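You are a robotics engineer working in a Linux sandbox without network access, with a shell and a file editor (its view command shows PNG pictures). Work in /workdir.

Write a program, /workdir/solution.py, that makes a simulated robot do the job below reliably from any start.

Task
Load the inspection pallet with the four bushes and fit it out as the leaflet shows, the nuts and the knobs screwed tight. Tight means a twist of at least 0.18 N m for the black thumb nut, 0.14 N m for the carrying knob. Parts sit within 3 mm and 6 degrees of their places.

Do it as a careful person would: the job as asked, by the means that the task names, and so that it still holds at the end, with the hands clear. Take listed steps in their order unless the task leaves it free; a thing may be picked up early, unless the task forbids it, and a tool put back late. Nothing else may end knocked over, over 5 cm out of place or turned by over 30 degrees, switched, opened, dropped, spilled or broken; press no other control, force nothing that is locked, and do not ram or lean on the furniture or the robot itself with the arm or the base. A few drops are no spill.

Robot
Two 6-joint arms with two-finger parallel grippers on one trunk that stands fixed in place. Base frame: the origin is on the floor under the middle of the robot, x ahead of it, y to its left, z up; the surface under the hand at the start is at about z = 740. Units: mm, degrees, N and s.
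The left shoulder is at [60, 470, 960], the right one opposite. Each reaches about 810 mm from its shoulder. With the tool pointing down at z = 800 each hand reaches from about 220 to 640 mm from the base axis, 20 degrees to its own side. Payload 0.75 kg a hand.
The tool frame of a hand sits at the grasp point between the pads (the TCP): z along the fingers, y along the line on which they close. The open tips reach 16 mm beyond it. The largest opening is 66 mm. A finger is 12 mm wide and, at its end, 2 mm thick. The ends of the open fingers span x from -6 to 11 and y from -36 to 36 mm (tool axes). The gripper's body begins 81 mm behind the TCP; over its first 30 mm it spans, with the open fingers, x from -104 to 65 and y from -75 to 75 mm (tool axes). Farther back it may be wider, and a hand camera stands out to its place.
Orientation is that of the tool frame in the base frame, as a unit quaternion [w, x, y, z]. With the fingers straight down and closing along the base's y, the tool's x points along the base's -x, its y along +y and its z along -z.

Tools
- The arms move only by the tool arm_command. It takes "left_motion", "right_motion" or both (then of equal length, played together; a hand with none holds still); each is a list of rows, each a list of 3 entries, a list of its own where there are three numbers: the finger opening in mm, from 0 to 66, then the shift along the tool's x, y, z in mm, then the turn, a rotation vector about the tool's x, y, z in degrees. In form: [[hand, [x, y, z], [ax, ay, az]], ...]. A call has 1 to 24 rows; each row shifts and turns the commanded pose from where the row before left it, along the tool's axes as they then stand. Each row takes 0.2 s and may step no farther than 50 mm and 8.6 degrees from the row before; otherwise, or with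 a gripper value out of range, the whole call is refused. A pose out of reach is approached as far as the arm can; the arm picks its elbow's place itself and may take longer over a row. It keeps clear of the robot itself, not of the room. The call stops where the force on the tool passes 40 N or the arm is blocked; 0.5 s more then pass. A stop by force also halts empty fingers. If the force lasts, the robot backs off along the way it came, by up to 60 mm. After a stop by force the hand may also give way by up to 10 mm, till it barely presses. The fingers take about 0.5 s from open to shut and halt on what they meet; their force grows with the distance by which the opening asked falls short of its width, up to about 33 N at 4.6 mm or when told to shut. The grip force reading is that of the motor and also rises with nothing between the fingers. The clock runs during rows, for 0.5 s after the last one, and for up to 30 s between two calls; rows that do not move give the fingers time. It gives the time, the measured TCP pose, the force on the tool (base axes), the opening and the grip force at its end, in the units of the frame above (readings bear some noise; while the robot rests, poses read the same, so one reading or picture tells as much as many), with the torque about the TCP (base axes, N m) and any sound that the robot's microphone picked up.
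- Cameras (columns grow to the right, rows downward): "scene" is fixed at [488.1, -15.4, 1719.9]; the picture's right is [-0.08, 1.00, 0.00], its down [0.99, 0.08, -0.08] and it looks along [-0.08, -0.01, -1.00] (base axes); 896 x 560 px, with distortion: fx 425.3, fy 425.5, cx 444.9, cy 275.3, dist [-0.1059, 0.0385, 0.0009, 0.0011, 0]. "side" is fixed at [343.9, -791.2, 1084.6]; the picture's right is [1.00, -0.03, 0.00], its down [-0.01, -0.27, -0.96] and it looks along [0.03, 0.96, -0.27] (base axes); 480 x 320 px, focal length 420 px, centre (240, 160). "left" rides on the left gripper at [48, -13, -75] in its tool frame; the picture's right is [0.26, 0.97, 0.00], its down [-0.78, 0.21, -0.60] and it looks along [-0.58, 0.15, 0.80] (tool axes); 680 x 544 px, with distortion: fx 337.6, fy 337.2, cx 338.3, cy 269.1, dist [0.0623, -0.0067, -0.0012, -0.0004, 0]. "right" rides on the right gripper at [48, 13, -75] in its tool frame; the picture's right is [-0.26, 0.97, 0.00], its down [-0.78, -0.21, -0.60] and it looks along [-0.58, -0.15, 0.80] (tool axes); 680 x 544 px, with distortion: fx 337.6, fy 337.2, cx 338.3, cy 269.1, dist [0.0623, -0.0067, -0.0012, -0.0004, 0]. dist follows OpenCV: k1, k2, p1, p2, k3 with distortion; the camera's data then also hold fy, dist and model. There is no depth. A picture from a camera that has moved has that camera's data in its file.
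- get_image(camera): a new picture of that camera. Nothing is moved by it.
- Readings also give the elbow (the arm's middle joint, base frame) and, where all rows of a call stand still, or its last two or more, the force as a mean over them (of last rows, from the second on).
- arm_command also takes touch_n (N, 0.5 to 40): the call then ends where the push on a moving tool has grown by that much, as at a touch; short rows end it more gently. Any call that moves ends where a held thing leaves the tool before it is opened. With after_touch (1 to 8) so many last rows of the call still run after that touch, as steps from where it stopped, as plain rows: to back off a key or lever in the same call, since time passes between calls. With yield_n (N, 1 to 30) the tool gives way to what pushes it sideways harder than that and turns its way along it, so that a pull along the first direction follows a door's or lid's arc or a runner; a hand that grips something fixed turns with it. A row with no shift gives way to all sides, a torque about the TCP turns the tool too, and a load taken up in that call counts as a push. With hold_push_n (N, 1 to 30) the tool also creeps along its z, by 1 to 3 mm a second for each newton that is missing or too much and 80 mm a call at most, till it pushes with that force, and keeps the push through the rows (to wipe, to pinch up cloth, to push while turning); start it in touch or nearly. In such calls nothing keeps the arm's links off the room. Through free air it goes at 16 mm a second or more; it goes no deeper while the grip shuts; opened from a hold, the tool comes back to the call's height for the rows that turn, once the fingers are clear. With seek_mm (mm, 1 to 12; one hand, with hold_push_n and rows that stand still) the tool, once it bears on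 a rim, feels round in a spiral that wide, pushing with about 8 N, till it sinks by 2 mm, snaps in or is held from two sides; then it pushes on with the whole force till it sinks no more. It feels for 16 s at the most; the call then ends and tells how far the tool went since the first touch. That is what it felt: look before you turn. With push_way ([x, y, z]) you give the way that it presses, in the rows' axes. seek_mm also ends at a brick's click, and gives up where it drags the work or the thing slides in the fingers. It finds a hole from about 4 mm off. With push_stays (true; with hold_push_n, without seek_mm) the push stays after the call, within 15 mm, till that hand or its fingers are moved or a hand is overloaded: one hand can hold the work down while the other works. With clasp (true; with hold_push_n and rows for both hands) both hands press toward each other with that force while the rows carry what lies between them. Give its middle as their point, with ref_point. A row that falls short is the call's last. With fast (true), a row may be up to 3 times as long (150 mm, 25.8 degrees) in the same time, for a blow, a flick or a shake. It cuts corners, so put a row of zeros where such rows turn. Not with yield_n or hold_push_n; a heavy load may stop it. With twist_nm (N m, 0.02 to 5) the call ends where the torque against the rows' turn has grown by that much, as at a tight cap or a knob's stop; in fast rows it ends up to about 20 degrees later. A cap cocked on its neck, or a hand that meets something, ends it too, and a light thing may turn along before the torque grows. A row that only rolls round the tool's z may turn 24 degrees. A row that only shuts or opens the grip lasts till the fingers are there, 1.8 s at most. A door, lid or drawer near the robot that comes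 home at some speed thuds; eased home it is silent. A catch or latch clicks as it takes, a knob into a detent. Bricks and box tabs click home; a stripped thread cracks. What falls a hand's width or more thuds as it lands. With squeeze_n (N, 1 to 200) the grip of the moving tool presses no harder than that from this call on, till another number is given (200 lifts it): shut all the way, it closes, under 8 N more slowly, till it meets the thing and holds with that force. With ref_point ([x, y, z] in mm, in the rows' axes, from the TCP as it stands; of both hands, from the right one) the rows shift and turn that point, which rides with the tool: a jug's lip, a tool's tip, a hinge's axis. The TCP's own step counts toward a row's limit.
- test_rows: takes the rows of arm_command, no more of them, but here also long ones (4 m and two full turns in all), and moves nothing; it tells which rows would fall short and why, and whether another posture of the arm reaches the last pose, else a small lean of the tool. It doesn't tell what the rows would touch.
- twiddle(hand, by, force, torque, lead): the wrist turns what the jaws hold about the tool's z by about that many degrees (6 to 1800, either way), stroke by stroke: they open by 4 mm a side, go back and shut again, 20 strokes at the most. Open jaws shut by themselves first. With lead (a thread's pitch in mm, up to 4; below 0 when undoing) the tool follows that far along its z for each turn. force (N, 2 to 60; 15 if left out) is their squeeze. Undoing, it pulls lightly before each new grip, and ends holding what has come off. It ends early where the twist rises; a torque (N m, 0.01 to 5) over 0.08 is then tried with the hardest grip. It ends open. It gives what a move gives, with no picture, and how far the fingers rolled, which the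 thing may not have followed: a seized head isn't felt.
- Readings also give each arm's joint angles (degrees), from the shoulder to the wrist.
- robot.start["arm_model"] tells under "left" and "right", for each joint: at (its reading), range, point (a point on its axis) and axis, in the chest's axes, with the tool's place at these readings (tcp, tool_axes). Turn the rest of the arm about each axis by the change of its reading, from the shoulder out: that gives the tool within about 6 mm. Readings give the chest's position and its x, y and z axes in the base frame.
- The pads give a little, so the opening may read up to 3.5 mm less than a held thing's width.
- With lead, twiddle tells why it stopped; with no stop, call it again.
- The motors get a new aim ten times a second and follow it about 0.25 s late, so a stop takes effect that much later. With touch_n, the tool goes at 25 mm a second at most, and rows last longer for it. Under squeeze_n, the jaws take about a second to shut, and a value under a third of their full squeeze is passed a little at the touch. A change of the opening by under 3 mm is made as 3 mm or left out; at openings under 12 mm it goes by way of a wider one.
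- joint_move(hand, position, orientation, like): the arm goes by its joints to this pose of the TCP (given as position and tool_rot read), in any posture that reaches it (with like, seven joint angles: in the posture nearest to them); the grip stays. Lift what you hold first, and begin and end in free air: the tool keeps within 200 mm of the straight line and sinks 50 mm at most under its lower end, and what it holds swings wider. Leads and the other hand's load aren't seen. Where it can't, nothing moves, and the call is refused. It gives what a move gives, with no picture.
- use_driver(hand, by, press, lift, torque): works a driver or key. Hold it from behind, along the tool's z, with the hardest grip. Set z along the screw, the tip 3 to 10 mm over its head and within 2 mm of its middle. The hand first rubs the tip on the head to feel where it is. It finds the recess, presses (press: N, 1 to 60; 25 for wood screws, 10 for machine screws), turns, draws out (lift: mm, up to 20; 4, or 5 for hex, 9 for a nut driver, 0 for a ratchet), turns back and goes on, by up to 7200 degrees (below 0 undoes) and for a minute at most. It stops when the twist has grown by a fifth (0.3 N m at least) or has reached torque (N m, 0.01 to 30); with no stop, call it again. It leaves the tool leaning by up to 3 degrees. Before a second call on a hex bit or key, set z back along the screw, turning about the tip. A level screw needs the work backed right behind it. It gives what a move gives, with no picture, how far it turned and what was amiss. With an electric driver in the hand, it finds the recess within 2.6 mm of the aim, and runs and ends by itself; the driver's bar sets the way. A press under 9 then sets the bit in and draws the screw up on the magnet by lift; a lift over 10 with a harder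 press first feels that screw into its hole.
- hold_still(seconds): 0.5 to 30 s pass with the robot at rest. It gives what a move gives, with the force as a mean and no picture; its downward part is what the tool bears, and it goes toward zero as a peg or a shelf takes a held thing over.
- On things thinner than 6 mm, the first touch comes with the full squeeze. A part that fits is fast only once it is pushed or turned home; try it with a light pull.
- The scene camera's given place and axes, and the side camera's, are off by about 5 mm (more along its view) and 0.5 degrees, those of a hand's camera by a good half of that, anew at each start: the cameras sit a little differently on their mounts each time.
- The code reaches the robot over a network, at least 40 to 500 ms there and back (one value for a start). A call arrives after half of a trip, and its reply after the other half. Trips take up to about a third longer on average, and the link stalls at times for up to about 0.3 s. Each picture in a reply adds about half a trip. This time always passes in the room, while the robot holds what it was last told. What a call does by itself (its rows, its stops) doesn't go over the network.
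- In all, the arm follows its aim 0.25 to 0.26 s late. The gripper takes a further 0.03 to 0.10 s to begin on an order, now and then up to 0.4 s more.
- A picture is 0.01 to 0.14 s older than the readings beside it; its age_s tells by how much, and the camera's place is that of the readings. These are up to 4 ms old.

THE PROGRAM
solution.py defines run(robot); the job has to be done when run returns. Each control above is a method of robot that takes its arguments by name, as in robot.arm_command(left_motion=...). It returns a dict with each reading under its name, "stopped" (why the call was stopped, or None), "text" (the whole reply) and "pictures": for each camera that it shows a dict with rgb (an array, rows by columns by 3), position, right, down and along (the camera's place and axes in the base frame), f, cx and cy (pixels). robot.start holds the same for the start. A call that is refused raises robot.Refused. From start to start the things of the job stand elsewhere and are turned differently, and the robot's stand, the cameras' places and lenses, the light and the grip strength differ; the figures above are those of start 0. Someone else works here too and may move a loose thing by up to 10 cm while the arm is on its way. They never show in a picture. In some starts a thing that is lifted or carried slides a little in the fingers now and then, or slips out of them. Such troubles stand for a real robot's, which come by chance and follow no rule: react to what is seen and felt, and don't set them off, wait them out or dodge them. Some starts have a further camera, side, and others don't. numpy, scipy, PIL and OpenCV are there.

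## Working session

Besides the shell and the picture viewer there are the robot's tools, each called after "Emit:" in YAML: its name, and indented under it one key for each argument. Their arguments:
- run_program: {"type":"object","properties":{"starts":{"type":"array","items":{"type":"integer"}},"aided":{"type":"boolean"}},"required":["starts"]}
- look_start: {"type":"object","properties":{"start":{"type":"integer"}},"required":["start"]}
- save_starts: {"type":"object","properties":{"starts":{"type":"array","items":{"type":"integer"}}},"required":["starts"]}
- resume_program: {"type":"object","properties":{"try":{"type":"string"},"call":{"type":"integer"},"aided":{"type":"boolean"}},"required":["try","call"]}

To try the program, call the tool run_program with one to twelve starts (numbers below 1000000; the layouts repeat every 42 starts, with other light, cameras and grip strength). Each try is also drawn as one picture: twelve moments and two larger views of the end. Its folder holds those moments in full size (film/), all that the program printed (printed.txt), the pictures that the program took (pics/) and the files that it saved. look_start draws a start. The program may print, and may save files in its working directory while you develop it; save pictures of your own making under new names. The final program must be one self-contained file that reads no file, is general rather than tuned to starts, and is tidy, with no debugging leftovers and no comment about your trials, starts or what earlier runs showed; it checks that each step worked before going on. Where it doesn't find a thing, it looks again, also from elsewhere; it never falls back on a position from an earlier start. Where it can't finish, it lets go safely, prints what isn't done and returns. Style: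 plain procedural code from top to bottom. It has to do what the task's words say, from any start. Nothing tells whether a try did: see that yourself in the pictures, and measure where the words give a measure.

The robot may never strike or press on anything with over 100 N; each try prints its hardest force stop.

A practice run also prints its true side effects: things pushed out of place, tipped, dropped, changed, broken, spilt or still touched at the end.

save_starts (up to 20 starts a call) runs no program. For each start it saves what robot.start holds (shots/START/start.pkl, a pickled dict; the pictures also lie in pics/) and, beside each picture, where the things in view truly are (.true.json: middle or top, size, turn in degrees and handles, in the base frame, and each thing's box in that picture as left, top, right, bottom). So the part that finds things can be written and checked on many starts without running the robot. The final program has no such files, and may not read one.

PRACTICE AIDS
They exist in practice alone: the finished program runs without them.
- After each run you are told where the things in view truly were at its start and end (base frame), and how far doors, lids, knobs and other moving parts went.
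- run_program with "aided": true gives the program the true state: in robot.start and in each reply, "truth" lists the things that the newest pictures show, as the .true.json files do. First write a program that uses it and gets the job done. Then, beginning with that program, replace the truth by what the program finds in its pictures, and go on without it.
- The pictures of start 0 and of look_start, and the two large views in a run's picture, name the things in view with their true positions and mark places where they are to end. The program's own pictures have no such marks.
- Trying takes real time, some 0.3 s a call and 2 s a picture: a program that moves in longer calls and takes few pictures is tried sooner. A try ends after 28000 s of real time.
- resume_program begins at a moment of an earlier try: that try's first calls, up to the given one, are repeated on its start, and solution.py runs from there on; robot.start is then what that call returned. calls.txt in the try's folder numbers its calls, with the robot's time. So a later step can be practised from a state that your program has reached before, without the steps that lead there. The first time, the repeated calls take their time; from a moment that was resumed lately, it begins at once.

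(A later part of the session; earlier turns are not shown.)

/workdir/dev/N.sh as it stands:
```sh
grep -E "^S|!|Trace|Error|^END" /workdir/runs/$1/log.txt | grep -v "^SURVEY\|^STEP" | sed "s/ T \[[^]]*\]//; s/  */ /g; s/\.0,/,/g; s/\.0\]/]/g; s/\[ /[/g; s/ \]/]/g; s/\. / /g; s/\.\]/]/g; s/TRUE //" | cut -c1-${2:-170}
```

Emit:
run_program:
  starts: [100,101,102,103,104,105,107,108,109,110,112,114]
  aided: true

```text
start 100: the program ran to its end; ended at 541 s after 271 calls; force stops 0; side effects: none; picture: runs/027_start100/film.png
truly, at the start (base frame, mm): inspection pallet middle [539.0, -117.0, 777.0], turned -81.0 degrees; blue mandrel middle [409.0, -286.0, 764.0], turned 83.0 degrees; turned bush middle [343.0, 104.0, 751.0], turned 17.0 degrees; blue mandrel middle [402.0, -340.0, 764.0], turned 83.0 degrees; turned bush middle [512.0, 59.0, 751.0], turned -162.0 degrees; blue mandrel middle [462.0, -293.0, 764.0], turned 83.0 degrees; turned bush middle [443.0, 61.0, 751.0], turned -11.0 degrees; blue mandrel middle [456.0, -346.0, 764.0], turned 83.0 degrees; turned bush middle [600.0, 113.0, 751.0], turned 71.0 degrees; datum ball middle [516.0, -299.0, 771.0], turned 83.0 degrees; datum ball middle [509.0, -353.0, 771.0], turned 83.0 degrees; datum ball middle [569.0, -306.0, 771.0], turned 83.0 degrees; bridge clamp middle [337.0, -242.0, 745.0], turned 34.0 degrees; bridge clamp middle [610.0, 49.0, 745.0], turned 75.0 degrees; black thumb nut middle [506.0, -480.0, 747.0], turned 175.0 degrees; carrying knob middle [366.0, -419.0, 760.0], turned -3.0 degrees
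truly, at the end (base frame, mm): inspection pallet middle [539.0, -117.0, 777.0], turned -81.0 degrees; blue mandrel middle [511.0, -163.0, 765.0], turned 82.0 degrees; turned bush middle [384.0, 37.0, 751.0], turned 17.0 degrees; blue mandrel middle [402.0, -340.0, 764.0], turned 83.0 degrees; turned bush middle [581.0, -152.0, 780.0], turned 151.0 degrees; blue mandrel middle [581.0, -152.0, 765.0], turned 109.0 degrees; turned bush middle [511.0, -163.0, 780.0], turned -12.0 degrees; blue mandrel middle [456.0, -346.0, 764.0], turned 83.0 degrees; turned bush middle [597.0, 117.0, 751.0], turned 72.0 degrees; datum ball middle [516.0, -299.0, 771.0], turned 83.0 degrees; datum ball middle [509.0, -353.0, 771.0], turned 83.0 degrees; datum ball middle [569.0, -306.0, 771.0], turned 83.0 degrees; bridge clamp middle [337.0, -242.0, 745.0], turned 34.0 degrees; bridge clamp middle [547.0, -158.0, 796.0], turned 99.0 degrees; black thumb nut middle [506.0, -480.0, 747.0], turned 175.0 degrees; carrying knob middle [366.0, -419.0, 760.0], turned -3.0 degrees
Trying again: dropped on purpose.
Trying again: dropped on purpose.
Trying again: dropped on purpose.
Trying again: the clamp is not where it was put.

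start 101: the program ran to its end; ended at 364 s after 179 calls; force stops 0; side effects: none; picture: runs/027_start101/film.png
truly, at the start (base frame, mm): inspection pallet middle [468.0, -31.0, 777.0], turned -86.0 degrees; blue mandrel middle [355.0, -223.0, 764.0], turned 98.0 degrees; turned bush middle [347.0, 154.0, 751.0], turned 153.0 degrees; blue mandrel middle [363.0, -276.0, 764.0], turned 98.0 degrees; turned bush middle [504.0, 212.0, 751.0], turned 151.0 degrees; blue mandrel middle [408.0, -215.0, 764.0], turned 98.0 degrees; turned bush middle [489.0, 137.0, 751.0], turned -163.0 degrees; blue mandrel middle [416.0, -268.0, 764.0], turned 98.0 degrees; turned bush middle [640.0, 229.0, 751.0], turned -64.0 degrees; datum ball middle [462.0, -207.0, 771.0], turned 98.0 degrees; datum ball middle [470.0, -260.0, 771.0], turned 98.0 degrees; datum ball middle [515.0, -199.0, 771.0], turned 98.0 degrees; bridge clamp middle [326.0, 235.0, 745.0], turned -110.0 degrees; bridge clamp middle [324.0, -15.0, 745.0], turned -53.0 degrees; black thumb nut middle [417.0, 182.0, 747.0], turned -106.0 degrees; carrying knob middle [345.0, -134.0, 760.0], turned 98.0 degrees
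truly, at the end (base frame, mm): inspection pallet middle [468.0, -31.0, 777.0], turned -86.0 degrees; blue mandrel middle [355.0, -223.0, 764.0], turned 98.0 degrees; turned bush middle [347.0, 154.0, 751.0], turned 153.0 degrees; blue mandrel middle [363.0, -276.0, 764.0], turned 98.0 degrees; turned bush middle [504.0, 212.0, 751.0], turned 151.0 degrees; blue mandrel middle [409.0, -215.0, 764.0], turned 98.0 degrees; turned bush middle [489.0, 137.0, 751.0], turned -163.0 degrees; blue mandrel middle [416.0, -268.0, 764.0], turned 98.0 degrees; turned bush middle [640.0, 229.0, 751.0], turned -64.0 degrees; datum ball middle [513.0, 73.0, 772.0], turned -167.0 degrees; datum ball middle [409.0, 65.0, 772.0], turned 59.0 degrees; datum ball middle [425.0, -134.0, 772.0], turned 43.0 degrees; bridge clamp middle [326.0, 235.0, 745.0], turned -110.0 degrees; bridge clamp middle [324.0, -15.0, 745.0], turned -53.0 degrees; black thumb nut middle [417.0, 182.0, 747.0], turned -106.0 degrees; carrying knob middle [345.0, -134.0, 760.0], turned 98.0 degrees
Trying again: dropped on purpose.
Trying again: dropped on purpose.
Trying again: dropped on purpose.

start 102: the program ran to its end; ended at 848 s after 379 calls; force stops 0; side effects: ip mandrel0 on the floor; picture: runs/027_start102/film.png
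truly, at the start (base frame, mm): inspection pallet middle [480.0, -126.0, 777.0], turned -93.0 degrees; blue mandrel middle [431.0, -318.0, 764.0], turned 94.0 degrees; turned bush middle [449.0, 64.0, 751.0], turned -11.0 degrees; blue mandrel middle [435.0, -372.0, 764.0], turned 94.0 degrees; turned bush middle [470.0, 142.0, 751.0], turned -173.0 degrees; blue mandrel middle [485.0, -315.0, 764.0], turned 94.0 degrees; turned bush middle [607.0, 37.0, 751.0], turned -145.0 degrees; blue mandrel middle [489.0, -368.0, 764.0], turned 94.0 degrees; turned bush middle [324.0, 45.0, 751.0], turned 24.0 degrees; datum ball middle [539.0, -311.0, 771.0], turned 94.0 degrees; datum ball middle [543.0, -365.0, 771.0], turned 94.0 degrees; datum ball middle [593.0, -307.0, 771.0], turned 94.0 degrees; bridge clamp middle [342.0, -189.0, 745.0], turned 66.0 degrees; bridge clamp middle [319.0, -53.0, 745.0], turned 128.0 degrees; black thumb nut middle [343.0, -414.0, 747.0], turned 123.0 degrees; carrying knob middle [327.0, -122.0, 760.0], turned -54.0 degrees
truly, at the end (base frame, mm): inspection pallet middle [480.0, -126.0, 777.0], turned -93.0 degrees; blue mandrel middle [475.0, -316.0, 14.0], turned -131.0 degrees; turned bush middle [449.0, 64.0, 751.0], turned -11.0 degrees; blue mandrel middle [445.0, -83.0, 765.0], turned 94.0 degrees; turned bush middle [470.0, 142.0, 751.0], turned -173.0 degrees; blue mandrel middle [65.0, -162.0, 60.0], turned 19.0 degrees; turned bush middle [607.0, 37.0, 751.0], turned -145.0 degrees; blue mandrel middle [513.0, -170.0, 765.0], turned 114.0 degrees; turned bush middle [352.0, -10.0, 751.0], turned 24.0 degrees; datum ball middle [539.0, -311.0, 771.0], turned 94.0 degrees; datum ball middle [543.0, -365.0, 771.0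], turned 94.0 degrees; datum ball middle [593.0, -307.0, 771.0], turned 94.0 degrees; bridge clamp middle [342.0, -189.0, 745.0], turned 66.0 degrees; bridge clamp middle [319.0, -53.0, 745.0], turned 128.0 degrees; black thumb nut middle [343.0, -414.0, 747.0], turned 123.0 degrees; carrying knob middle [327.0, -122.0, 760.0], turned -54.0 degrees
Trying again: dropped on purpose.
Trying again: dropped on purpose.
Trying again: no loose mandrel is seen.
Trying again: no loose mandrel is seen.
Trying again: no loose mandrel is seen.
Trying again: no loose mandrel is seen.
Trying again: no loose mandrel is seen.
Trying again: no loose mandrel is seen.
Trying again: no loose mandrel is seen.
Trying again: no loose mandrel is seen.
Trying again: skipped.
Trying again: no loose mandrel is seen.
Trying again: no loose mandrel is seen.
Trying again: no loose mandrel is seen.
Trying again: no loose mandrel is seen.
Trying again: no loose mandrel is seen.
Trying again: no loose mandrel is seen.
Trying again: no loose mandrel is seen.
Trying again: no loose mandrel is seen.
Trying again: skipped.
Trying again: dropped on purpose.

start 103: the program ran to its end; ended at 671 s after 244 calls; force stops 0; side effects: none; picture: runs/027_start103/film.png
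truly, at the start (base frame, mm): inspection pallet middle [509.0, 35.0, 777.0], turned -90.0 degrees; blue mandrel middle [434.0, -160.0, 764.0], turned 92.0 degrees; turned bush middle [424.0, 226.0, 751.0], turned 178.0 degrees; blue mandrel middle [436.0, -214.0, 764.0], turned 92.0 degrees; turned bush middle [350.0, 259.0, 751.0], turned -53.0 degrees; blue mandrel middle [488.0, -158.0, 764.0], turned 92.0 degrees; turned bush middle [514.0, 211.0, 751.0], turned 90.0 degrees; blue mandrel middle [490.0, -212.0, 764.0], turned 92.0 degrees; turned bush middle [648.0, 232.0, 751.0], turned 79.0 degrees; datum ball middle [542.0, -156.0, 771.0], turned 92.0 degrees; datum ball middle [544.0, -210.0, 771.0], turned 92.0 degrees; datum ball middle [596.0, -154.0, 771.0], turned 92.0 degrees; bridge clamp middle [349.0, 84.0, 745.0], turned -17.0 degrees; bridge clamp middle [381.0, -3.0, 745.0], turned -78.0 degrees; black thumb nut middle [585.0, 197.0, 747.0], turned -3.0 degrees; carrying knob middle [380.0, 158.0, 760.0], turned -172.0 degrees
truly, at the end (base frame, mm): inspection pallet middle [509.0, 35.0, 777.0], turned -90.0 degrees; blue mandrel middle [433.0, -160.0, 764.0], turned 92.0 degrees; turned bush middle [424.0, 226.0, 751.0], turned 178.0 degrees; blue mandrel middle [435.0, -214.0, 764.0], turned 92.0 degrees; turned bush middle [350.0, 259.0, 751.0], turned -53.0 degrees; blue mandrel middle [487.0, -158.0, 764.0], turned 92.0 degrees; turned bush middle [514.0, 211.0, 751.0], turned 90.0 degrees; blue mandrel middle [489.0, -212.0, 764.0], turned 92.0 degrees; turned bush middle [648.0, 232.0, 751.0], turned 79.0 degrees; datum ball middle [541.0, -156.0, 771.0], turned 92.0 degrees; datum ball middle [457.0, -65.0, 772.0], turned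 105.0 degrees; datum ball middle [457.0, 135.0, 772.0], turned 166.0 degrees; bridge clamp middle [349.0, 84.0, 745.0], turned -17.0 degrees; bridge clamp middle [381.0, -3.0, 745.0], turned -78.0 degrees; black thumb nut middle [585.0, 197.0, 747.0], turned -3.0 degrees; carrying knob middle [380.0, 158.0, 760.0], turned -172.0 degrees
Trying again: dropped on purpose.
Trying again: dropped on purpose.
Trying again: a ball is out of reach.
Trying again: a ball is out of reach.
Trying again: a ball is out of reach.
Trying again: the ball was gone when the fingers closed.
Trying again: a ball is out of reach.
Trying again: a ball is out of reach.
Trying again: the ball is not where it was.
Trying again: skipped.

start 104: the program ran to its end; ended at 496 s after 287 calls; force stops 0; side effects: none; picture: runs/027_start104/film.png
truly, at the start (base frame, mm): inspection pallet middle [517.0, -63.0, 777.0], turned -86.0 degrees; blue mandrel middle [374.0, -249.0, 764.0], turned 92.0 degrees; turned bush middle [340.0, 36.0, 751.0], turned 55.0 degrees; blue mandrel middle [376.0, -303.0, 764.0], turned 92.0 degrees; turned bush middle [547.0, 177.0, 751.0], turned -2.0 degrees; blue mandrel middle [428.0, -247.0, 764.0], turned 92.0 degrees; turned bush middle [579.0, 102.0, 751.0], turned 90.0 degrees; blue mandrel middle [430.0, -301.0, 764.0], turned 92.0 degrees; turned bush middle [424.0, 120.0, 751.0], turned 167.0 degrees; datum ball middle [482.0, -246.0, 771.0], turned 92.0 degrees; datum ball middle [484.0, -300.0, 771.0], turned 92.0 degrees; datum ball middle [536.0, -244.0, 771.0], turned 92.0 degrees; bridge clamp middle [342.0, -158.0, 745.0], turned -8.0 degrees; bridge clamp middle [380.0, -56.0, 745.0], turned 7.0 degrees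; black thumb nut middle [296.0, -199.0, 747.0], turned -103.0 degrees; carrying knob middle [313.0, -286.0, 760.0], turned -169.0 degrees
truly, at the end (base frame, mm): inspection pallet middle [517.0, -63.0, 777.0], turned -86.0 degrees; blue mandrel middle [374.0, -249.0, 764.0], turned 92.0 degrees; turned bush middle [339.0, 32.0, 751.0], turned 55.0 degrees; blue mandrel middle [376.0, -303.0, 764.0], turned 92.0 degrees; turned bush middle [485.0, -108.0, 780.0], turned -51.0 degrees; blue mandrel middle [557.0, -102.0, 765.0], turned 117.0 degrees; turned bush middle [557.0, -102.0, 780.0], turned 52.0 degrees; blue mandrel middle [485.0, -108.0, 765.0], turned 87.0 degrees; turned bush middle [424.0, 120.0, 751.0], turned 167.0 degrees; datum ball middle [482.0, -246.0, 771.0], turned 92.0 degrees; datum ball middle [484.0, -300.0, 771.0], turned 92.0 degrees; datum ball middle [536.0, -244.0, 771.0], turned 92.0 degrees; bridge clamp middle [342.0, -158.0, 745.0], turned -8.0 degrees; bridge clamp middle [521.0, -105.0, 796.0], turned -86.0 degrees; black thumb nut middle [296.0, -199.0, 747.0], turned -103.0 degrees; carrying knob middle [313.0, -286.0, 760.0], turned -169.0 degrees
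Trying again: dropped on purpose.
Trying again: dropped on purpose.
Trying again: dropped on purpose.

start 105: the program ran to its end; ended at 538 s after 280 calls; force stops 0; side effects: none; picture: runs/027_start105/film.png
truly, at the start (base frame, mm): inspection pallet middle [459.0, -65.0, 777.0], turned -90.0 degrees; blue mandrel middle [369.0, -246.0, 764.0], turned 92.0 degrees; turned bush middle [346.0, 44.0, 751.0], turned 71.0 degrees; blue mandrel middle [371.0, -300.0, 764.0], turned 92.0 degrees; turned bush middle [501.0, 198.0, 751.0], turned -73.0 degrees; blue mandrel middle [423.0, -244.0, 764.0], turned 92.0 degrees; turned bush middle [459.0, 99.0, 751.0], turned 127.0 degrees; blue mandrel middle [425.0, -298.0, 764.0], turned 92.0 degrees; turned bush middle [280.0, 58.0, 751.0], turned -88.0 degrees; datum ball middle [477.0, -242.0, 771.0], turned 92.0 degrees; datum ball middle [479.0, -296.0, 771.0], turned 92.0 degrees; datum ball middle [531.0, -239.0, 771.0], turned 92.0 degrees; bridge clamp middle [541.0, 103.0, 745.0], turned -175.0 degrees; bridge clamp middle [341.0, 138.0, 745.0], turned -152.0 degrees; black thumb nut middle [276.0, -50.0, 747.0], turned 136.0 degrees; carrying knob middle [289.0, -185.0, 760.0], turned -61.0 degrees
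truly, at the end (base frame, mm): inspection pallet middle [459.0, -65.0, 777.0], turned -90.0 degrees; blue mandrel middle [495.0, -107.0, 765.0], turned 85.0 degrees; turned bush middle [514.0, -55.0, 772.0], turned 58.0 degrees; blue mandrel middle [371.0, -300.0, 764.0], turned 92.0 degrees; turned bush middle [501.0, 198.0, 751.0], turned -73.0 degrees; blue mandrel middle [423.0, -107.0, 765.0], turned 72.0 degrees; turned bush middle [495.0, -107.0, 780.0], turned 72.0 degrees; blue mandrel middle [425.0, -298.0, 764.0], turned 92.0 degrees; turned bush middle [423.0, -107.0, 780.0], turned -107.0 degrees; datum ball middle [477.0, -242.0, 771.0], turned 92.0 degrees; datum ball middle [479.0, -296.0, 771.0], turned 92.0 degrees; datum ball middle [531.0, -239.0, 771.0], turned 92.0 degrees; bridge clamp middle [459.0, -107.0, 796.0], turned -90.0 degrees; bridge clamp middle [341.0, 138.0, 745.0], turned -152.0 degrees; black thumb nut middle [276.0, -50.0, 747.0], turned 136.0 degrees; carrying knob middle [289.0, -185.0, 760.0], turned -61.0 degrees
Trying again: dropped on purpose.
Trying again: dropped on purpose.
Trying again: dropped on purpose.

start 107: the program ran to its end; ended at 832 s after 343 calls; force stops 0; side effects: ip mandrel1 is still touched; picture: runs/027_start107/film.png
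truly, at the start (base frame, mm): inspection pallet middle [474.0, -130.0, 777.0], turned -88.0 degrees; blue mandrel middle [360.0, -296.0, 764.0], turned 82.0 degrees; turned bush middle [386.0, 37.0, 751.0], turned 158.0 degrees; blue mandrel middle [352.0, -349.0, 764.0], turned 82.0 degrees; turned bush middle [274.0, 75.0, 751.0], turned 60.0 degrees; blue mandrel middle [413.0, -303.0, 764.0], turned 82.0 degrees; turned bush middle [560.0, 45.0, 751.0], turned 0.0 degrees; blue mandrel middle [405.0, -357.0, 764.0], turned 82.0 degrees; turned bush middle [477.0, 48.0, 751.0], turned -63.0 degrees; datum ball middle [467.0, -311.0, 771.0], turned 82.0 degrees; datum ball middle [459.0, -365.0, 771.0], turned 82.0 degrees; datum ball middle [520.0, -319.0, 771.0], turned 82.0 degrees; bridge clamp middle [427.0, 110.0, 745.0], turned -95.0 degrees; bridge clamp middle [249.0, -125.0, 745.0], turned -19.0 degrees; black thumb nut middle [283.0, -451.0, 747.0], turned -86.0 degrees; carrying knob middle [326.0, -148.0, 760.0], turned -56.0 degrees
truly, at the end (base frame, mm): inspection pallet middle [474.0, -130.0, 777.0], turned -88.0 degrees; blue mandrel middle [360.0, -295.0, 764.0], turned 82.0 degrees; turned bush middle [386.0, 37.0, 751.0], turned 158.0 degrees; blue mandrel middle [512.0, -172.0, 780.0], turned -23.0 degrees; turned bush middle [274.0, 75.0, 751.0], turned 60.0 degrees; blue mandrel middle [437.0, -89.0, 765.0], turned -134.0 degrees; turned bush middle [560.0, 45.0, 751.0], turned 0.0 degrees; blue mandrel middle [439.0, -173.0, 765.0], turned 113.0 degrees; turned bush middle [477.0, 48.0, 751.0], turned -63.0 degrees; datum ball middle [467.0, -311.0, 771.0], turned 82.0 degrees; datum ball middle [459.0, -365.0, 771.0], turned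 82.0 degrees; datum ball middle [520.0, -319.0, 771.0], turned 82.0 degrees; bridge clamp middle [427.0, 110.0, 745.0], turned -95.0 degrees; bridge clamp middle [249.0, -125.0, 745.0], turned -19.0 degrees; black thumb nut middle [283.0, -451.0, 747.0], turned -86.0 degrees; carrying knob middle [326.0, -148.0, 760.0], turned -56.0 degrees
Trying again: dropped on purpose.
Trying again: dropped on purpose.
Trying again: the mandrel is not where it was.
Trying again: the mandrel is not where it was.
Trying again: the mandrel is not where it was.
Trying again: dropped on purpose.
Trying again: the mandrel is not where it was put.
Trying again: the mandrel is not where it was put.

start 108: the program ran to its end; ended at 743 s after 280 calls; force stops 0; side effects: none; picture: runs/027_start108/film.png
truly, at the start (base frame, mm): inspection pallet middle [477.0, -51.0, 777.0], turned -91.0 degrees; blue mandrel middle [429.0, -226.0, 764.0], turned 79.0 degrees; turned bush middle [415.0, 167.0, 751.0], turned 118.0 degrees; blue mandrel middle [418.0, -279.0, 764.0], turned 79.0 degrees; turned bush middle [346.0, -47.0, 751.0], turned 175.0 degrees; blue mandrel middle [482.0, -236.0, 764.0], turned 79.0 degrees; turned bush middle [604.0, -11.0, 751.0], turned 89.0 degrees; blue mandrel middle [471.0, -289.0, 764.0], turned 79.0 degrees; turned bush middle [357.0, 35.0, 751.0], turned 146.0 degrees; datum ball middle [535.0, -246.0, 771.0], turned 79.0 degrees; datum ball middle [524.0, -299.0, 771.0], turned 79.0 degrees; datum ball middle [588.0, -257.0, 771.0], turned 79.0 degrees; bridge clamp middle [482.0, 164.0, 745.0], turned -160.0 degrees; bridge clamp middle [342.0, 107.0, 745.0], turned -107.0 degrees; black thumb nut middle [352.0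, -239.0, 747.0], turned 44.0 degrees; carrying knob middle [400.0, -402.0, 760.0], turned 150.0 degrees
truly, at the end (base frame, mm): inspection pallet middle [477.0, -51.0, 777.0], turned -91.0 degrees; blue mandrel middle [429.0, -226.0, 764.0], turned 79.0 degrees; turned bush middle [415.0, 167.0, 751.0], turned 118.0 degrees; blue mandrel middle [418.0, -279.0, 764.0], turned 79.0 degrees; turned bush middle [346.0, -47.0, 751.0], turned 175.0 degrees; blue mandrel middle [482.0, -236.0, 764.0], turned 79.0 degrees; turned bush middle [604.0, -11.0, 751.0], turned 89.0 degrees; blue mandrel middle [471.0, -289.0, 764.0], turned 79.0 degrees; turned bush middle [357.0, 35.0, 751.0], turned 146.0 degrees; datum ball middle [532.0, 49.0, 772.0], turned 26.0 degrees; datum ball middle [487.0, -182.0, 747.0], turned 113.0 degrees; datum ball middle [427.0, 51.0, 772.0], turned 110.0 degrees; bridge clamp middle [482.0, 164.0, 745.0], turned -160.0 degrees; bridge clamp middle [342.0, 107.0, 745.0], turned -107.0 degrees; black thumb nut middle [352.0, -239.0, 747.0], turned 44.0 degrees; carrying knob middle [400.0, -402.0, 760.0], turned 150.0 degrees
Trying again: dropped on purpose.
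Trying again: dropped on purpose.
Trying again: dropped on purpose.
Trying again: the ball is not where it was.
Trying again: the ball is not where it was.
Trying again: the ball is not where it was.
Trying again: the ball is not where it was.
Trying again: the fingers find no room beside the ball.
Trying again: no loose ball is seen.
Trying again: skipped.

start 109: the program ran to its end; ended at 809 s after 373 calls; force stops 0; side effects: ip mandrel2 is still touched; picture: runs/027_start109/film.png
truly, at the start (base frame, mm): inspection pallet middle [459.0, -15.0, 777.0], turned -90.0 degrees; blue mandrel middle [345.0, -177.0, 764.0], turned 86.0 degrees; turned bush middle [291.0, 127.0, 751.0], turned -137.0 degrees; blue mandrel middle [341.0, -231.0, 764.0], turned 86.0 degrees; turned bush middle [424.0, 174.0, 751.0], turned 113.0 degrees; blue mandrel middle [398.0, -181.0, 764.0], turned 86.0 degrees; turned bush middle [708.0, 228.0, 751.0], turned -74.0 degrees; blue mandrel middle [395.0, -235.0, 764.0], turned 86.0 degrees; turned bush middle [502.0, 188.0, 751.0], turned 164.0 degrees; datum ball middle [452.0, -185.0, 771.0], turned 86.0 degrees; datum ball middle [449.0, -238.0, 771.0], turned 86.0 degrees; datum ball middle [506.0, -188.0, 771.0], turned 86.0 degrees; bridge clamp middle [572.0, 100.0, 745.0], turned -172.0 degrees; bridge clamp middle [347.0, 16.0, 745.0], turned -75.0 degrees; black thumb nut middle [288.0, -108.0, 747.0], turned -87.0 degrees; carrying knob middle [355.0, -326.0, 760.0], turned 10.0 degrees
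truly, at the end (base frame, mm): inspection pallet middle [459.0, -15.0, 777.0], turned -90.0 degrees; blue mandrel middle [423.0, -57.0, 765.0], turned 97.0 degrees; turned bush middle [291.0, 127.0, 751.0], turned -137.0 degrees; blue mandrel middle [423.0, 27.0, 765.0], turned 64.0 degrees; turned bush middle [424.0, 174.0, 751.0], turned 113.0 degrees; blue mandrel middle [495.0, -57.0, 776.0], turned -138.0 degrees; turned bush middle [708.0, 228.0, 751.0], turned -74.0 degrees; blue mandrel middle [495.0, 27.0, 765.0], turned 0.0 degrees; turned bush middle [502.0, 188.0, 751.0], turned 164.0 degrees; datum ball middle [454.0, -183.0, 771.0], turned 85.0 degrees; datum ball middle [449.0, -237.0, 771.0], turned 85.0 degrees; datum ball middle [507.0, -187.0, 771.0], turned 85.0 degrees; bridge clamp middle [572.0, 100.0, 745.0], turned -172.0 degrees; bridge clamp middle [347.0, 16.0, 745.0], turned -75.0 degrees; black thumb nut middle [284.0, -109.0, 747.0], turned -89.0 degrees; carrying knob middle [355.0, -326.0, 760.0], turned 10.0 degrees
Trying again: dropped on purpose.
Trying again: dropped on purpose.
Trying again: the mandrel was gone when the fingers closed.
Trying again: the mandrel is not where it was.
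Trying again: the mandrel is not where it was put.
Trying again: dropped on purpose.
Trying again: dropped on purpose.
Trying again: the mandrel is not where it was.

start 110: the program ran to its end; ended at 481 s after 263 calls; force stops 0; side effects: none; picture: runs/027_start110/film.png
truly, at the start (base frame, mm): inspection pallet middle [459.0, -65.0, 777.0], turned -90.0 degrees; blue mandrel middle [344.0, -255.0, 764.0], turned 99.0 degrees; turned bush middle [342.0, -18.0, 751.0], turned -27.0 degrees; blue mandrel middle [352.0, -308.0, 764.0], turned 99.0 degrees; turned bush middle [338.0, 81.0, 751.0], turned 20.0 degrees; blue mandrel middle [397.0, -247.0, 764.0], turned 99.0 degrees; turned bush middle [568.0, 15.0, 751.0], turned 93.0 degrees; blue mandrel middle [406.0, -300.0, 764.0], turned 99.0 degrees; turned bush middle [565.0, 131.0, 751.0], turned 179.0 degrees; datum ball middle [451.0, -238.0, 771.0], turned 99.0 degrees; datum ball middle [459.0, -291.0, 771.0], turned 99.0 degrees; datum ball middle [504.0, -230.0, 771.0], turned 99.0 degrees; bridge clamp middle [299.0, -97.0, 745.0], turned -180.0 degrees; bridge clamp middle [444.0, 168.0, 745.0], turned -53.0 degrees; black thumb nut middle [292.0, 176.0, 747.0], turned 104.0 degrees; carrying knob middle [562.0, -132.0, 760.0], turned 166.0 degrees
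truly, at the end (base frame, mm): inspection pallet middle [459.0, -65.0, 777.0], turned -90.0 degrees; blue mandrel middle [344.0, -255.0, 764.0], turned 99.0 degrees; turned bush middle [307.0, -41.0, 751.0], turned -153.0 degrees; blue mandrel middle [352.0, -308.0, 764.0], turned 99.0 degrees; turned bush middle [496.0, -107.0, 780.0], turned -13.0 degrees; blue mandrel middle [423.0, -106.0, 765.0], turned 79.0 degrees; turned bush middle [422.0, -106.0, 780.0], turned 77.0 degrees; blue mandrel middle [495.0, -107.0, 765.0], turned 101.0 degrees; turned bush middle [588.0, 121.0, 751.0], turned 180.0 degrees; datum ball middle [451.0, -238.0, 771.0], turned 99.0 degrees; datum ball middle [459.0, -291.0, 771.0], turned 99.0 degrees; datum ball middle [504.0, -230.0, 771.0], turned 99.0 degrees; bridge clamp middle [299.0, -97.0, 745.0], turned -180.0 degrees; bridge clamp middle [460.0, -106.0, 796.0], turned -90.0 degrees; black thumb nut middle [292.0, 176.0, 747.0], turned 104.0 degrees; carrying knob middle [562.0, -132.0, 760.0], turned 166.0 degrees
Trying again: dropped on purpose.
Trying again: dropped on purpose.
Trying again: dropped on purpose.

start 112: the program ran to its end; ended at 865 s after 450 calls; force stops 0; side effects: ip mandrel1 on the floor; ip bush3 is still touched; picture: runs/027_start112/film.png
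truly, at the start (base frame, mm): inspection pallet middle [501.0, -178.0, 777.0], turned -84.0 degrees; blue mandrel middle [408.0, -346.0, 764.0], turned 90.0 degrees; turned bush middle [668.0, 91.0, 751.0], turned -71.0 degrees; blue mandrel middle [408.0, -400.0, 764.0], turned 90.0 degrees; turned bush middle [392.0, 57.0, 751.0], turned 161.0 degrees; blue mandrel middle [462.0, -346.0, 764.0], turned 90.0 degrees; turned bush middle [351.0, -102.0, 751.0], turned 176.0 degrees; blue mandrel middle [462.0, -400.0, 764.0], turned 90.0 degrees; turned bush middle [468.0, -6.0, 751.0], turned 92.0 degrees; datum ball middle [516.0, -346.0, 771.0], turned 90.0 degrees; datum ball middle [516.0, -400.0, 771.0], turned 90.0 degrees; datum ball middle [570.0, -346.0, 771.0], turned 90.0 degrees; bridge clamp middle [322.0, 4.0, 745.0], turned 147.0 degrees; bridge clamp middle [564.0, 29.0, 745.0], turned 125.0 degrees; black thumb nut middle [330.0, -338.0, 747.0], turned -132.0 degrees; carrying knob middle [326.0, -478.0, 760.0], turned 32.0 degrees
truly, at the end (base frame, mm): inspection pallet middle [501.0, -178.0, 777.0], turned -84.0 degrees; blue mandrel middle [460.0, -140.0, 765.0], turned 117.0 degrees; turned bush middle [668.0, 91.0, 751.0], turned -71.0 degrees; blue mandrel middle [934.0, -187.0, 14.0], turned 107.0 degrees; turned bush middle [392.0, 57.0, 751.0], turned 161.0 degrees; blue mandrel middle [469.0, -224.0, 765.0], turned 89.0 degrees; turned bush middle [469.0, -224.0, 780.0], turned 155.0 degrees; blue mandrel middle [541.0, -216.0, 765.0], turned 180.0 degrees; turned bush middle [529.0, -134.0, 772.0], turned 86.0 degrees; datum ball middle [516.0, -346.0, 771.0], turned 90.0 degrees; datum ball middle [516.0, -400.0, 771.0],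 turned 90.0 degrees; datum ball middle [570.0, -346.0, 771.0], turned 90.0 degrees; bridge clamp middle [322.0, 4.0, 745.0], turned 147.0 degrees; bridge clamp middle [564.0, 29.0, 745.0], turned 125.0 degrees; black thumb nut middle [330.0, -338.0, 747.0], turned -132.0 degrees; carrying knob middle [326.0, -478.0, 760.0], turned 32.0 degrees
Trying again: dropped on purpose.
Trying again: dropped on purpose.
Trying again: dropped on purpose.
Trying again: dropped on purpose.
Trying again: no loose mandrel is seen.
Trying again: no loose mandrel is seen.
Trying again: no loose mandrel is seen.
Trying again: no loose mandrel is seen.
Trying again: no loose mandrel is seen.
Trying again: no loose mandrel is seen.
Trying again: no loose mandrel is seen.
Trying again: skipped.
Trying again: dropped on purpose.
Trying again: dropped on purpose.

start 114: the program ran to its end; ended at 557 s after 250 calls; force stops 0; side effects: none; picture: runs/027_start114/film.png
truly, at the start (base frame, mm): inspection pallet middle [505.0, -118.0, 777.0], turned -89.0 degrees; blue mandrel middle [414.0, -321.0, 764.0], turned 98.0 degrees; turned bush middle [355.0, 125.0, 751.0], turned 28.0 degrees; blue mandrel middle [421.0, -375.0, 764.0], turned 98.0 degrees; turned bush middle [449.0, 52.0, 751.0], turned 32.0 degrees; blue mandrel middle [467.0, -313.0, 764.0], turned 98.0 degrees; turned bush middle [558.0, 45.0, 751.0], turned 94.0 degrees; blue mandrel middle [475.0, -367.0, 764.0], turned 98.0 degrees; turned bush middle [609.0, 133.0, 751.0], turned -151.0 degrees; datum ball middle [520.0, -306.0, 771.0], turned 98.0 degrees; datum ball middle [528.0, -359.0, 771.0], turned 98.0 degrees; datum ball middle [574.0, -298.0, 771.0], turned 98.0 degrees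; bridge clamp middle [314.0, 12.0, 745.0], turned 9.0 degrees; bridge clamp middle [449.0, 129.0, 745.0], turned -107.0 degrees; black thumb nut middle [389.0, -141.0, 747.0], turned 20.0 degrees; carrying knob middle [361.0, 37.0, 760.0], turned 65.0 degrees
truly, at the end (base frame, mm): inspection pallet middle [505.0, -118.0, 777.0], turned -89.0 degrees; blue mandrel middle [414.0, -322.0, 764.0], turned 98.0 degrees; turned bush middle [355.0, 125.0, 751.0], turned 28.0 degrees; blue mandrel middle [421.0, -376.0, 764.0], turned 97.0 degrees; turned bush middle [449.0, 52.0, 751.0], turned 32.0 degrees; blue mandrel middle [467.0, -315.0, 764.0], turned 98.0 degrees; turned bush middle [558.0, 45.0, 751.0], turned 94.0 degrees; blue mandrel middle [474.0, -369.0, 764.0], turned 98.0 degrees; turned bush middle [609.0, 133.0, 751.0], turned -151.0 degrees; datum ball middle [452.0, -19.0, 772.0], turned 124.0 degrees; datum ball middle [556.0, -18.0, 772.0], turned 153.0 degrees; datum ball middle [454.0, -219.0, 772.0], turned -157.0 degrees; bridge clamp middle [314.0, 12.0, 745.0], turned 9.0 degrees; bridge clamp middle [449.0, 129.0, 745.0], turned -107.0 degrees; black thumb nut middle [389.0, -141.0, 747.0], turned 20.0 degrees; carrying knob middle [361.0, 37.0, 760.0], turned 65.0 degrees
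Trying again: dropped on purpose.
Trying again: stopped in row 8 (right hand): the held thing left the tool.
Trying again: dropped on purpose.
Trying again: the ball was gone when the fingers closed.
Trying again: dropped on purpose.
```

```bash
cd /workdir; grep -h "renew" runs/027_start*/log.txt | awk 'NR%6==0' | head -12; for s in 103 108; do echo "== $s"; bash dev/N.sh 027_start$s 230 | tail -32; done
```

```text
  renew 1 [ 0.1 -0.2 -0. ] 0
  renew 74 [ 0.1 -0.1  0.1] 0
  renew 306 [0.29 0.   1.81] 0
  renew 183 [0.1 0.5 0.6] 0
  renew 216 [0. 0. 0.] 0
  renew 241 [-0.85  1.81 -4.21] 0
  renew 213 [ 0.4 -0.4  0.3] 0
  renew 184 [-0.   0.   0.1] 0
  renew 151 [-0.3   0.4   0.91] 0
  renew 80 [0.  0.  0.1] 0
  renew 138 [-0.   -0.09  0.19] 0
  renew 1 [-0.5 -0.1  0.1] 0
== 103
S DROP 82 ball 1 [598 -159 861]
S TROUBLE 82 dropped on purpose
S sees [([585, -151, 760], 0.2)] [([541, -156, 771], 0), ([457, -65, 772], 0), ([587, -154, 777], 24)]
SPLAN 88 ball 14 right cost 54 lean 44 take 91 put 57 [585 -151 760] 0 -> [-100 -52 0] 0 1.8s
SPLAN 91 ball 13 right cost 111 lean 40 take -7 put 57 [596 -152 769] 25 -> [-100 -52 0] 0 2.9s
S put 129 ball [0 0 0] above 0.1 [0 0 0] yaw -104 tilt 1 pal 509 35 -90
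S done 133 ball 22 [0.07 0.29 0.06] [0 0 0] yaw -104 tilt 0 pal 509 35 -90
SPLAN none ball
S TROUBLE 133 a ball is out of reach
S sees [] [([541, -156, 771], 0), ([457, -65, 772], 0), ([457, 135, 772], 0)]
SPLAN none ball
S TROUBLE 138 a ball is out of reach
S sees [] [([541, -156, 771], 0), ([457, -65, 772], 0), ([457, 135, 772], 0)]
SPLAN none ball
S TROUBLE 149 a ball is out of reach
S sees [([517, 229, 740], 2.7)] [([541, -156, 771], 0), ([457, -65, 772], 0), ([457, 135, 772], 0)]
SPLAN 162 ball 14 left cost 4 lean 12 take -28 put -33 [517 229 740] 0 -> [-100 52 0] 0 0.3s
SPLAN 167 ball 14 left cost 12 lean -25 take -46 put 87 [514 214 766] 29 -> [-100 52 0] 0 0.1s
S TROUBLE 177 the ball was gone when the fingers closed
S sees [([926, 302, 740], 2.6)] [([541, -156, 771], 0), ([457, -65, 772], 0), ([457, 135, 772], 0)]
SPLAN none ball
S TROUBLE 193 a ball is out of reach
S sees [([523, -150, 760], 1.7)] [([541, -156, 771], 0), ([457, -65, 772], 0), ([457, 135, 772], 0)]
SPLAN none ball
S TROUBLE 206 a ball is out of reach
S sees [([653, 109, 740], 2.8)] [([541, -156, 771], 0), ([457, -65, 772], 0), ([457, 135, 772], 0)]
SPLAN 219 ball 14 left cost 27 lean 32 take -31 put -73 [653 109 740] 0 -> [-100 52 0] 0 0.2s
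S TROUBLE 227 the ball is not where it was
S sees [([659, 31, 740], 2.7)] [([541, -156, 771], 0), ([457, -65, 772], 0), ([457, 135, 772], 0)]
S SKIP 242 ball
S TROUBLE 242 skipped
END 244 sim 671 real 858
== 108
S DROP 84 ball 0 [581 -258 861]
S TROUBLE 84 dropped on purpose
S sees [] [([532, 49, 772], 0), ([524, -299, 771], 0), ([588, -257, 771], 0)]
SPLAN 89 ball 14 right cost 7 lean 20 take 22 put 55 [583 -260 760] 0 -> [-100 -52 0] 0 0.7s
S put 120 ball [0 0 0] above -0.8 [-0.1 0.2 0] yaw -159 tilt 1 pal 477 -51 -91
S done 124 ball 22 [0.12 0.5 -0.21] [-1.1 0.2 0] yaw -159 tilt 0 pal 477 -51 -91
SPLAN 124 ball 14 right cost 0 lean 0 take 20 put 42 [519 -304 760] 0 -> [100 -52 0] 0 0.2s
 ! 139 arm_command None ['heard: thud']
S DROP 140 ball 3 [460 -211 886]
S TROUBLE 140 dropped on purpose
S sees [([409, 144, 740], 2.2)] [([532, 49, 772], 0), ([487, -182, 747], 90), ([427, 51, 772], 0)]
SPLAN 155 ball 14 left cost 47 lean 40 take 57 put -60 [409 144 740] 0 -> [100 -52 0] 0 0.4s
S TROUBLE 163 the ball is not where it was
S sees [([409, 144, 740], 3.2)] [([532, 49, 772], 0), ([487, -182, 747], 90), ([427, 51, 772], 0)]
SPLAN 177 ball 14 left cost 47 lean 40 take 57 put -60 [409 144 740] 0 -> [100 -52 0] 0 0.3s
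S TROUBLE 186 the ball is not where it was
S sees [([366, 38, 740], 3.4)] [([532, 49, 772], 0), ([487, -182, 747], 90), ([427, 51, 772], 0)]
SPLAN 200 ball 14 right cost 4 lean 12 take 59 put 42 [366 38 740] 0 -> [100 -52 0] 0 0.2s
S TROUBLE 205 the ball is not where it was
S sees [([330, -321, 740], 2.4)] [([532, 49, 772], 0), ([487, -182, 747], 90), ([427, 51, 772], 0)]
SPLAN 219 ball 14 right cost 6 lean 0 take 29 put 42 [330 -321 740] 0 -> [100 -52 0] 0 0.1s
S TROUBLE 225 the ball is not where it was
S sees [([483, -176, 740], 2.2)] [([532, 49, 772], 0), ([487, -182, 747], 90), ([427, 51, 772], 0)]
SPLAN 238 ball 13 right cost 45 lean 20 take 85 put 82 [483 -176 740] 0 -> [100 -52 0] 0 0.2s
SPLAN 241 ball RELAY 14 right cost 165 lean 90 take 383 put 330 [471 -189 747] 90 -> [528 -2 -14] 90 6.4s
S TROUBLE 252 the fingers find no room beside the ball
S sees [] [([532, 49, 772], 0), ([487, -182, 747], 90), ([427, 51, 772], 0)]
S TROUBLE 265 no loose ball is seen
S sees [([296, -321, 740], 2.3)] [([532, 49, 772], 0), ([487, -182, 747], 90), ([427, 51, 772], 0)]
S SKIP 278 ball
S TROUBLE 278 skipped
END 280 sim 743 real 1021
```

```bash
cd /workdir; for s in 107 109; do echo "== $s"; bash dev/N.sh 027_start$s 200 | tail -42; done; echo == 100;  bash dev/N.sh 027_start100 200 | tail -8
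```

```text
== 107
S done 72 mandrel 22 [-1.37 -2.1 -1.6] [-5.4 -7.1 -11.9] yaw 82 tilt 114 pal 474 -130 -88
SPLAN 72 mandrel RELAY 28 right cost 73 lean 80 take 448 put 390 [445 -663 755] 115 -> [-203 -142 -10] 51 15.1s
S put 96 mandrel [0 0 0] above -0.1 [-4.1 3.7 -8.7] yaw 37 tilt 50 pal 474 -130 -88
S done 100 mandrel 22 [1.65 -2.77 0.36] [-4.1 3.7 -8.7] yaw 37 tilt 51 pal 474 -130 -88
SPLAN 100 mandrel 28 left cost 14 lean 30 take 391 put -56 [326 75 749] 50 -> [-42 -36 0] 0 0.5s
S put 128 mandrel [0 0 0] above 0.9 [-0.3 0.5 1] yaw -46 tilt 1 pal 474 -130 -88
S done 132 mandrel 22 [-0.04 0.24 -0.17] [-0.3 0.5 0] yaw -46 tilt 0 pal 474 -130 -88
SPLAN 132 mandrel 28 right cost 9 lean 8 take 88 put 21 [400 -357 760] 0 -> [-42 36 0] 0 0.8s
S DROP 150 mandrel 1 [408 -352 862]
S TROUBLE 150 dropped on purpose
S sees [] [([360, -295, 764], 0), ([352, -349, 764], 0), ([437, -89, 765], 0), ([400, -356, 771], 25)]
SPLAN 156 mandrel 28 right cost 9 lean 8 take -51 put 21 [396 -355 760] 0 -> [-42 36 0] 0 0.7s
S TROUBLE 162 the mandrel is not where it was
S sees [] [([360, -295, 764], 0), ([352, -349, 764], 0), ([437, -89, 765], 0), ([400, -356, 771], 25)]
SPLAN 165 mandrel 28 right cost 9 lean 8 take -51 put 21 [396 -355 760] 0 -> [-42 36 0] 0 0.9s
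S TROUBLE 170 the mandrel is not where it was
S sees [] [([360, -295, 764], 0), ([352, -349, 764], 0), ([437, -89, 765], 0), ([400, -356, 771], 25)]
SPLAN 173 mandrel 28 right cost 9 lean 8 take -51 put 21 [396 -355 760] 0 -> [-42 36 0] 0 0.8s
S TROUBLE 178 the mandrel is not where it was
S sees [] [([360, -295, 764], 0), ([352, -349, 764], 0), ([437, -89, 765], 0), ([400, -356, 771], 25)]
SPLAN 181 mandrel 28 right cost 9 lean 8 take -51 put 21 [396 -355 760] 0 -> [-42 36 0] 0 0.7s
SPLAN 183 mandrel 28 right cost 8 lean -25 take -15 put 8 [402 -354 769] 25 -> [42 -36 0] 0 0.3s
S put 207 mandrel [0 0 0] above 0.7 [-0.2 -0.5 0] yaw -159 tilt 1 pal 474 -130 -88
S done 211 mandrel 22 [-0.47 0.39 0.85] [-0.2 -0.5 0] yaw -159 tilt 0 pal 474 -130 -88
SPLAN 211 mandrel 28 right cost 11 lean 8 take 113 put 21 [347 -349 760] 0 -> [-42 36 0] 0 0.4s
S DROP 226 mandrel 0 [352 -347 862]
S TROUBLE 226 dropped on purpose
S sees [([337, -353, 760], 0.1)] [([360, -295, 764], 0), ([343, -352, 774], 114), ([437, -89, 765], 0), ([439, -173, 765], 0)]
SPLAN 232 mandrel 28 right cost 3 lean 0 take 23 put 34 [337 -353 760] 0 -> [42 36 0] 0 0.2s
SPLAN 234 mandrel RELAY 28 right cost 95 lean -110 take 26 put 270 [345 -348 772] 114 -> [532 -46 -10] 51 3.8s
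S put 260 mandrel [0 0 0] above 17.6 [-0.6 2.3 7.3] yaw 64 tilt 53 pal 474 -130 -88
S TROUBLE 268 the mandrel is not where it was put
S sees [([442, -709, 740], 0.1)] [([360, -295, 764], 0), ([444, -707, 754], 114), ([437, -89, 765], 0), ([439, -173, 765], 0)]
SPLAN 272 mandrel 28 right cost 0 lean 0 take -32 put 34 [442 -709 740] 0 -> [42 36 0] 0 0.2s
SPLAN 274 mandrel RELAY 28 right cost 76 lean 80 take 264 put 270 [447 -700 755] 115 -> [568 -73 -10] 51 9.7s
S put 294 mandrel [0 0 0] above 0.0 [2.4 -2.9 -9.7] yaw 73 tilt 51 pal 474 -130 -88
S TROUBLE 302 the mandrel is not where it was put
S sees [([429, -674, 740], 0.1)] [([360, -295, 764], 0), ([429, -674, 754], 50), ([437, -89, 765], 0), ([439, -173, 765], 0)]
SPLAN 305 mandrel 28 right cost 0 lean 0 take -29 put 34 [429 -674 740] 0 -> [42 36 0] 0 0.2s
SPLAN 307 mandrel 28 right cost 21 lean -25 take 228 put -56 [429 -674 750] 50 -> [42 36 0] 0 0.3s
S put 337 mandrel [0 0 0] above 12.8 [-1.6 4.6 11] yaw 64 tilt 3 pal 474 -130 -88
END 343 sim 832 real 1151
== 109
S done 73 mandrel 22 [0.08 0.11 0.22] [0 0 0] yaw -173 tilt 0 pal 459 -15 -90
SPLAN 73 mandrel 28 right cost 45 lean 32 take 142 put 9 [337 -224 760] 0 -> [-42 36 0] 0 1.3s
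 ! 87 arm_command None ['heard: thud']
S DROP 88 mandrel 2 [379 -163 884]
S TROUBLE 88 dropped on purpose
S sees [([374, -165, 760], 1.3)] [([423, -57, 765], 0), ([377, -164, 776], 0), ([398, -179, 764], 0), ([394, -233, 764], 0)]
SPLAN 104 mandrel 28 right cost 9 lean 8 take 44 put 14 [374 -165 760] 0 -> [42 36 0] 0 0.5s
S TROUBLE 128 the mandrel was gone when the fingers closed
S sees [([318, -99, 740], 0.6), ([343, -98, 740], 0.8)] [([423, -57, 765], 0), ([346, -104, 754], 114), ([400, -178, 764], 0), ([395, -232, 764], 0)]
SPLAN 133 mandrel 28 right cost 20 lean 16 take 3 put 54 [343 -98 740] 0 -> [-42 -36 0] 0 0.8s
S TROUBLE 139 the mandrel is not where it was
S sees [([318, -99, 740], 0.6), ([343, -98, 740], 1.9)] [([423, -57, 765], 0), ([346, -104, 754], 114), ([400, -178, 764], 0), ([395, -232, 764], 0)]
SPLAN 155 mandrel 28 right cost 21 lean 12 take 3 put 14 [343 -98 740] 0 -> [42 36 0] 0 0.4s
SPLAN 157 mandrel RELAY 28 right cost 202 lean 115 take 433 put 270 [343 -105 755] 114 -> [641 -10 -5] 115 26.3s
S put 183 mandrel [0 0 0] above -0.2 [2 -8.2 -8.9] yaw 75 tilt 89 pal 459 -15 -90
S TROUBLE 191 the mandrel is not where it was put
S sees [([445, -670, 740], 0.1), ([322, -120, 740], 0.3)] [([423, -57, 765], 0), ([451, -669, 754], 114), ([400, -178, 764], 0), ([395, -232, 764], 0)]
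SPLAN 194 mandrel 28 right cost 11 lean 16 take 33 put 54 [445 -670 740] 0 -> [-42 -36 0] 0 0.3s
SPLAN 196 mandrel RELAY 28 right cost 74 lean 80 take 241 put 270 [459 -659 756] 116 -> [687 -36 -10] 51 6.1s
S put 222 mandrel [0 0 0] above -0.1 [3.7 -9.3 -8.7] yaw 20 tilt 51 pal 459 -15 -90
S done 226 mandrel 22 [2.04 0.27 -1.73] [2.7 -9.3 -8.7] yaw 18 tilt 51 pal 459 -15 -90
SPLAN 226 mandrel 28 right cost 12 lean 25 take 270 put 54 [420 -696 750] 52 -> [-42 -36 0] 0 0.4s
S put 253 mandrel [0 0 0] above 0.9 [1 0 0] yaw 154 tilt 2 pal 459 -15 -90
S done 257 mandrel 22 [-0.1 -0.45 -0.06] [0 0 0] yaw 154 tilt 0 pal 459 -15 -90
SPLAN 257 mandrel 28 right cost 44 lean 32 take 96 put 9 [392 -227 760] 0 -> [-42 36 0] 0 0.5s
S DROP 275 mandrel 1 [394 -231 862]
S TROUBLE 275 dropped on purpose
S sees [([322, -120, 740], 0.3)] [([423, -57, 765], 0), ([423, 27, 765], 0), ([400, -178, 764], 0), ([395, -232, 764], 0)]
SPLAN 282 mandrel 28 right cost 44 lean 32 take 96 put 9 [391 -227 760] 0 -> [-42 36 0] 0 0.6s
S put 307 mandrel [0 0 0] above -0.0 [0 0 0] yaw 89 tilt 1 pal 459 -15 -90
S done 311 mandrel 22 [0.46 -0.55 -0.07] [0 0 0] yaw 90 tilt 0 pal 459 -15 -90
SPLAN 311 mandrel 28 right cost 10 lean 8 take 41 put 14 [396 -172 760] 0 -> [42 36 0] 0 0.2s
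S DROP 323 mandrel 0 [403 -171 861]
S TROUBLE 323 dropped on purpose
S sees [([322, -120, 740], 0.3)] [([423, -57, 765], 0), ([423, 27, 765], 0), ([395, -181, 771], 26), ([495, 27, 765], 0)]
SPLAN 328 mandrel 28 right cost 10 lean 8 take 42 put 14 [390 -177 760] 0 -> [42 36 0] 0 0.2s
S TROUBLE 334 the mandrel is not where it was
S sees [([390, -177, 760], 0.1), ([322, -120, 740], 0.3)] [([423, -57, 765], 0), ([423, 27, 765], 0), ([395, -181, 771], 26), ([495, 27, 765], 0)]
SPLAN 338 mandrel 28 right cost 10 lean 8 take 42 put 14 [390 -177 760] 0 -> [42 36 0] 0 0.2s
SPLAN 341 mandrel 28 right cost 12 lean -20 take 29 put 174 [396 -176 769] 27 -> [42 36 0] 0 0.2s
S put 365 mandrel [0 0 0] above 11.6 [-3 3 11] yaw -48 tilt 3 pal 459 -15 -90
END 373 sim 809 real 1151
== 100
SPLAN 200 clamp RELAY 18 left cost 87 lean 36 take 339 put -0 [607 53 740] 0 -> [-123 -155 -21] 0 0.2s
S put 227 clamp [0 0 0] above 1.5 [-0.2 11.6 0] yaw 176 tilt 8 pal 539 -117 -81
S TROUBLE 235 the clamp is not where it was put
S sees [([377, -12, 740], 0.1)] [([337, -242, 745], 0), ([378, -18, 745], 0)]
SPLAN 239 clamp 18 right cost 17 lean 8 take 5 put 10 [377 -12 740] 0 -> [42 0 30] 0 0.1s
S put 264 clamp [0 0 0] above -0.7 [-0.3 1.5 0] yaw -180 tilt 0 pal 539 -117 -81
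S done 268 clamp 22 [0.53 -0.35 0.18] [-0.3 1.5 0] yaw -180 tilt 0 pal 539 -117 -81
END 271 sim 541 real 697
```

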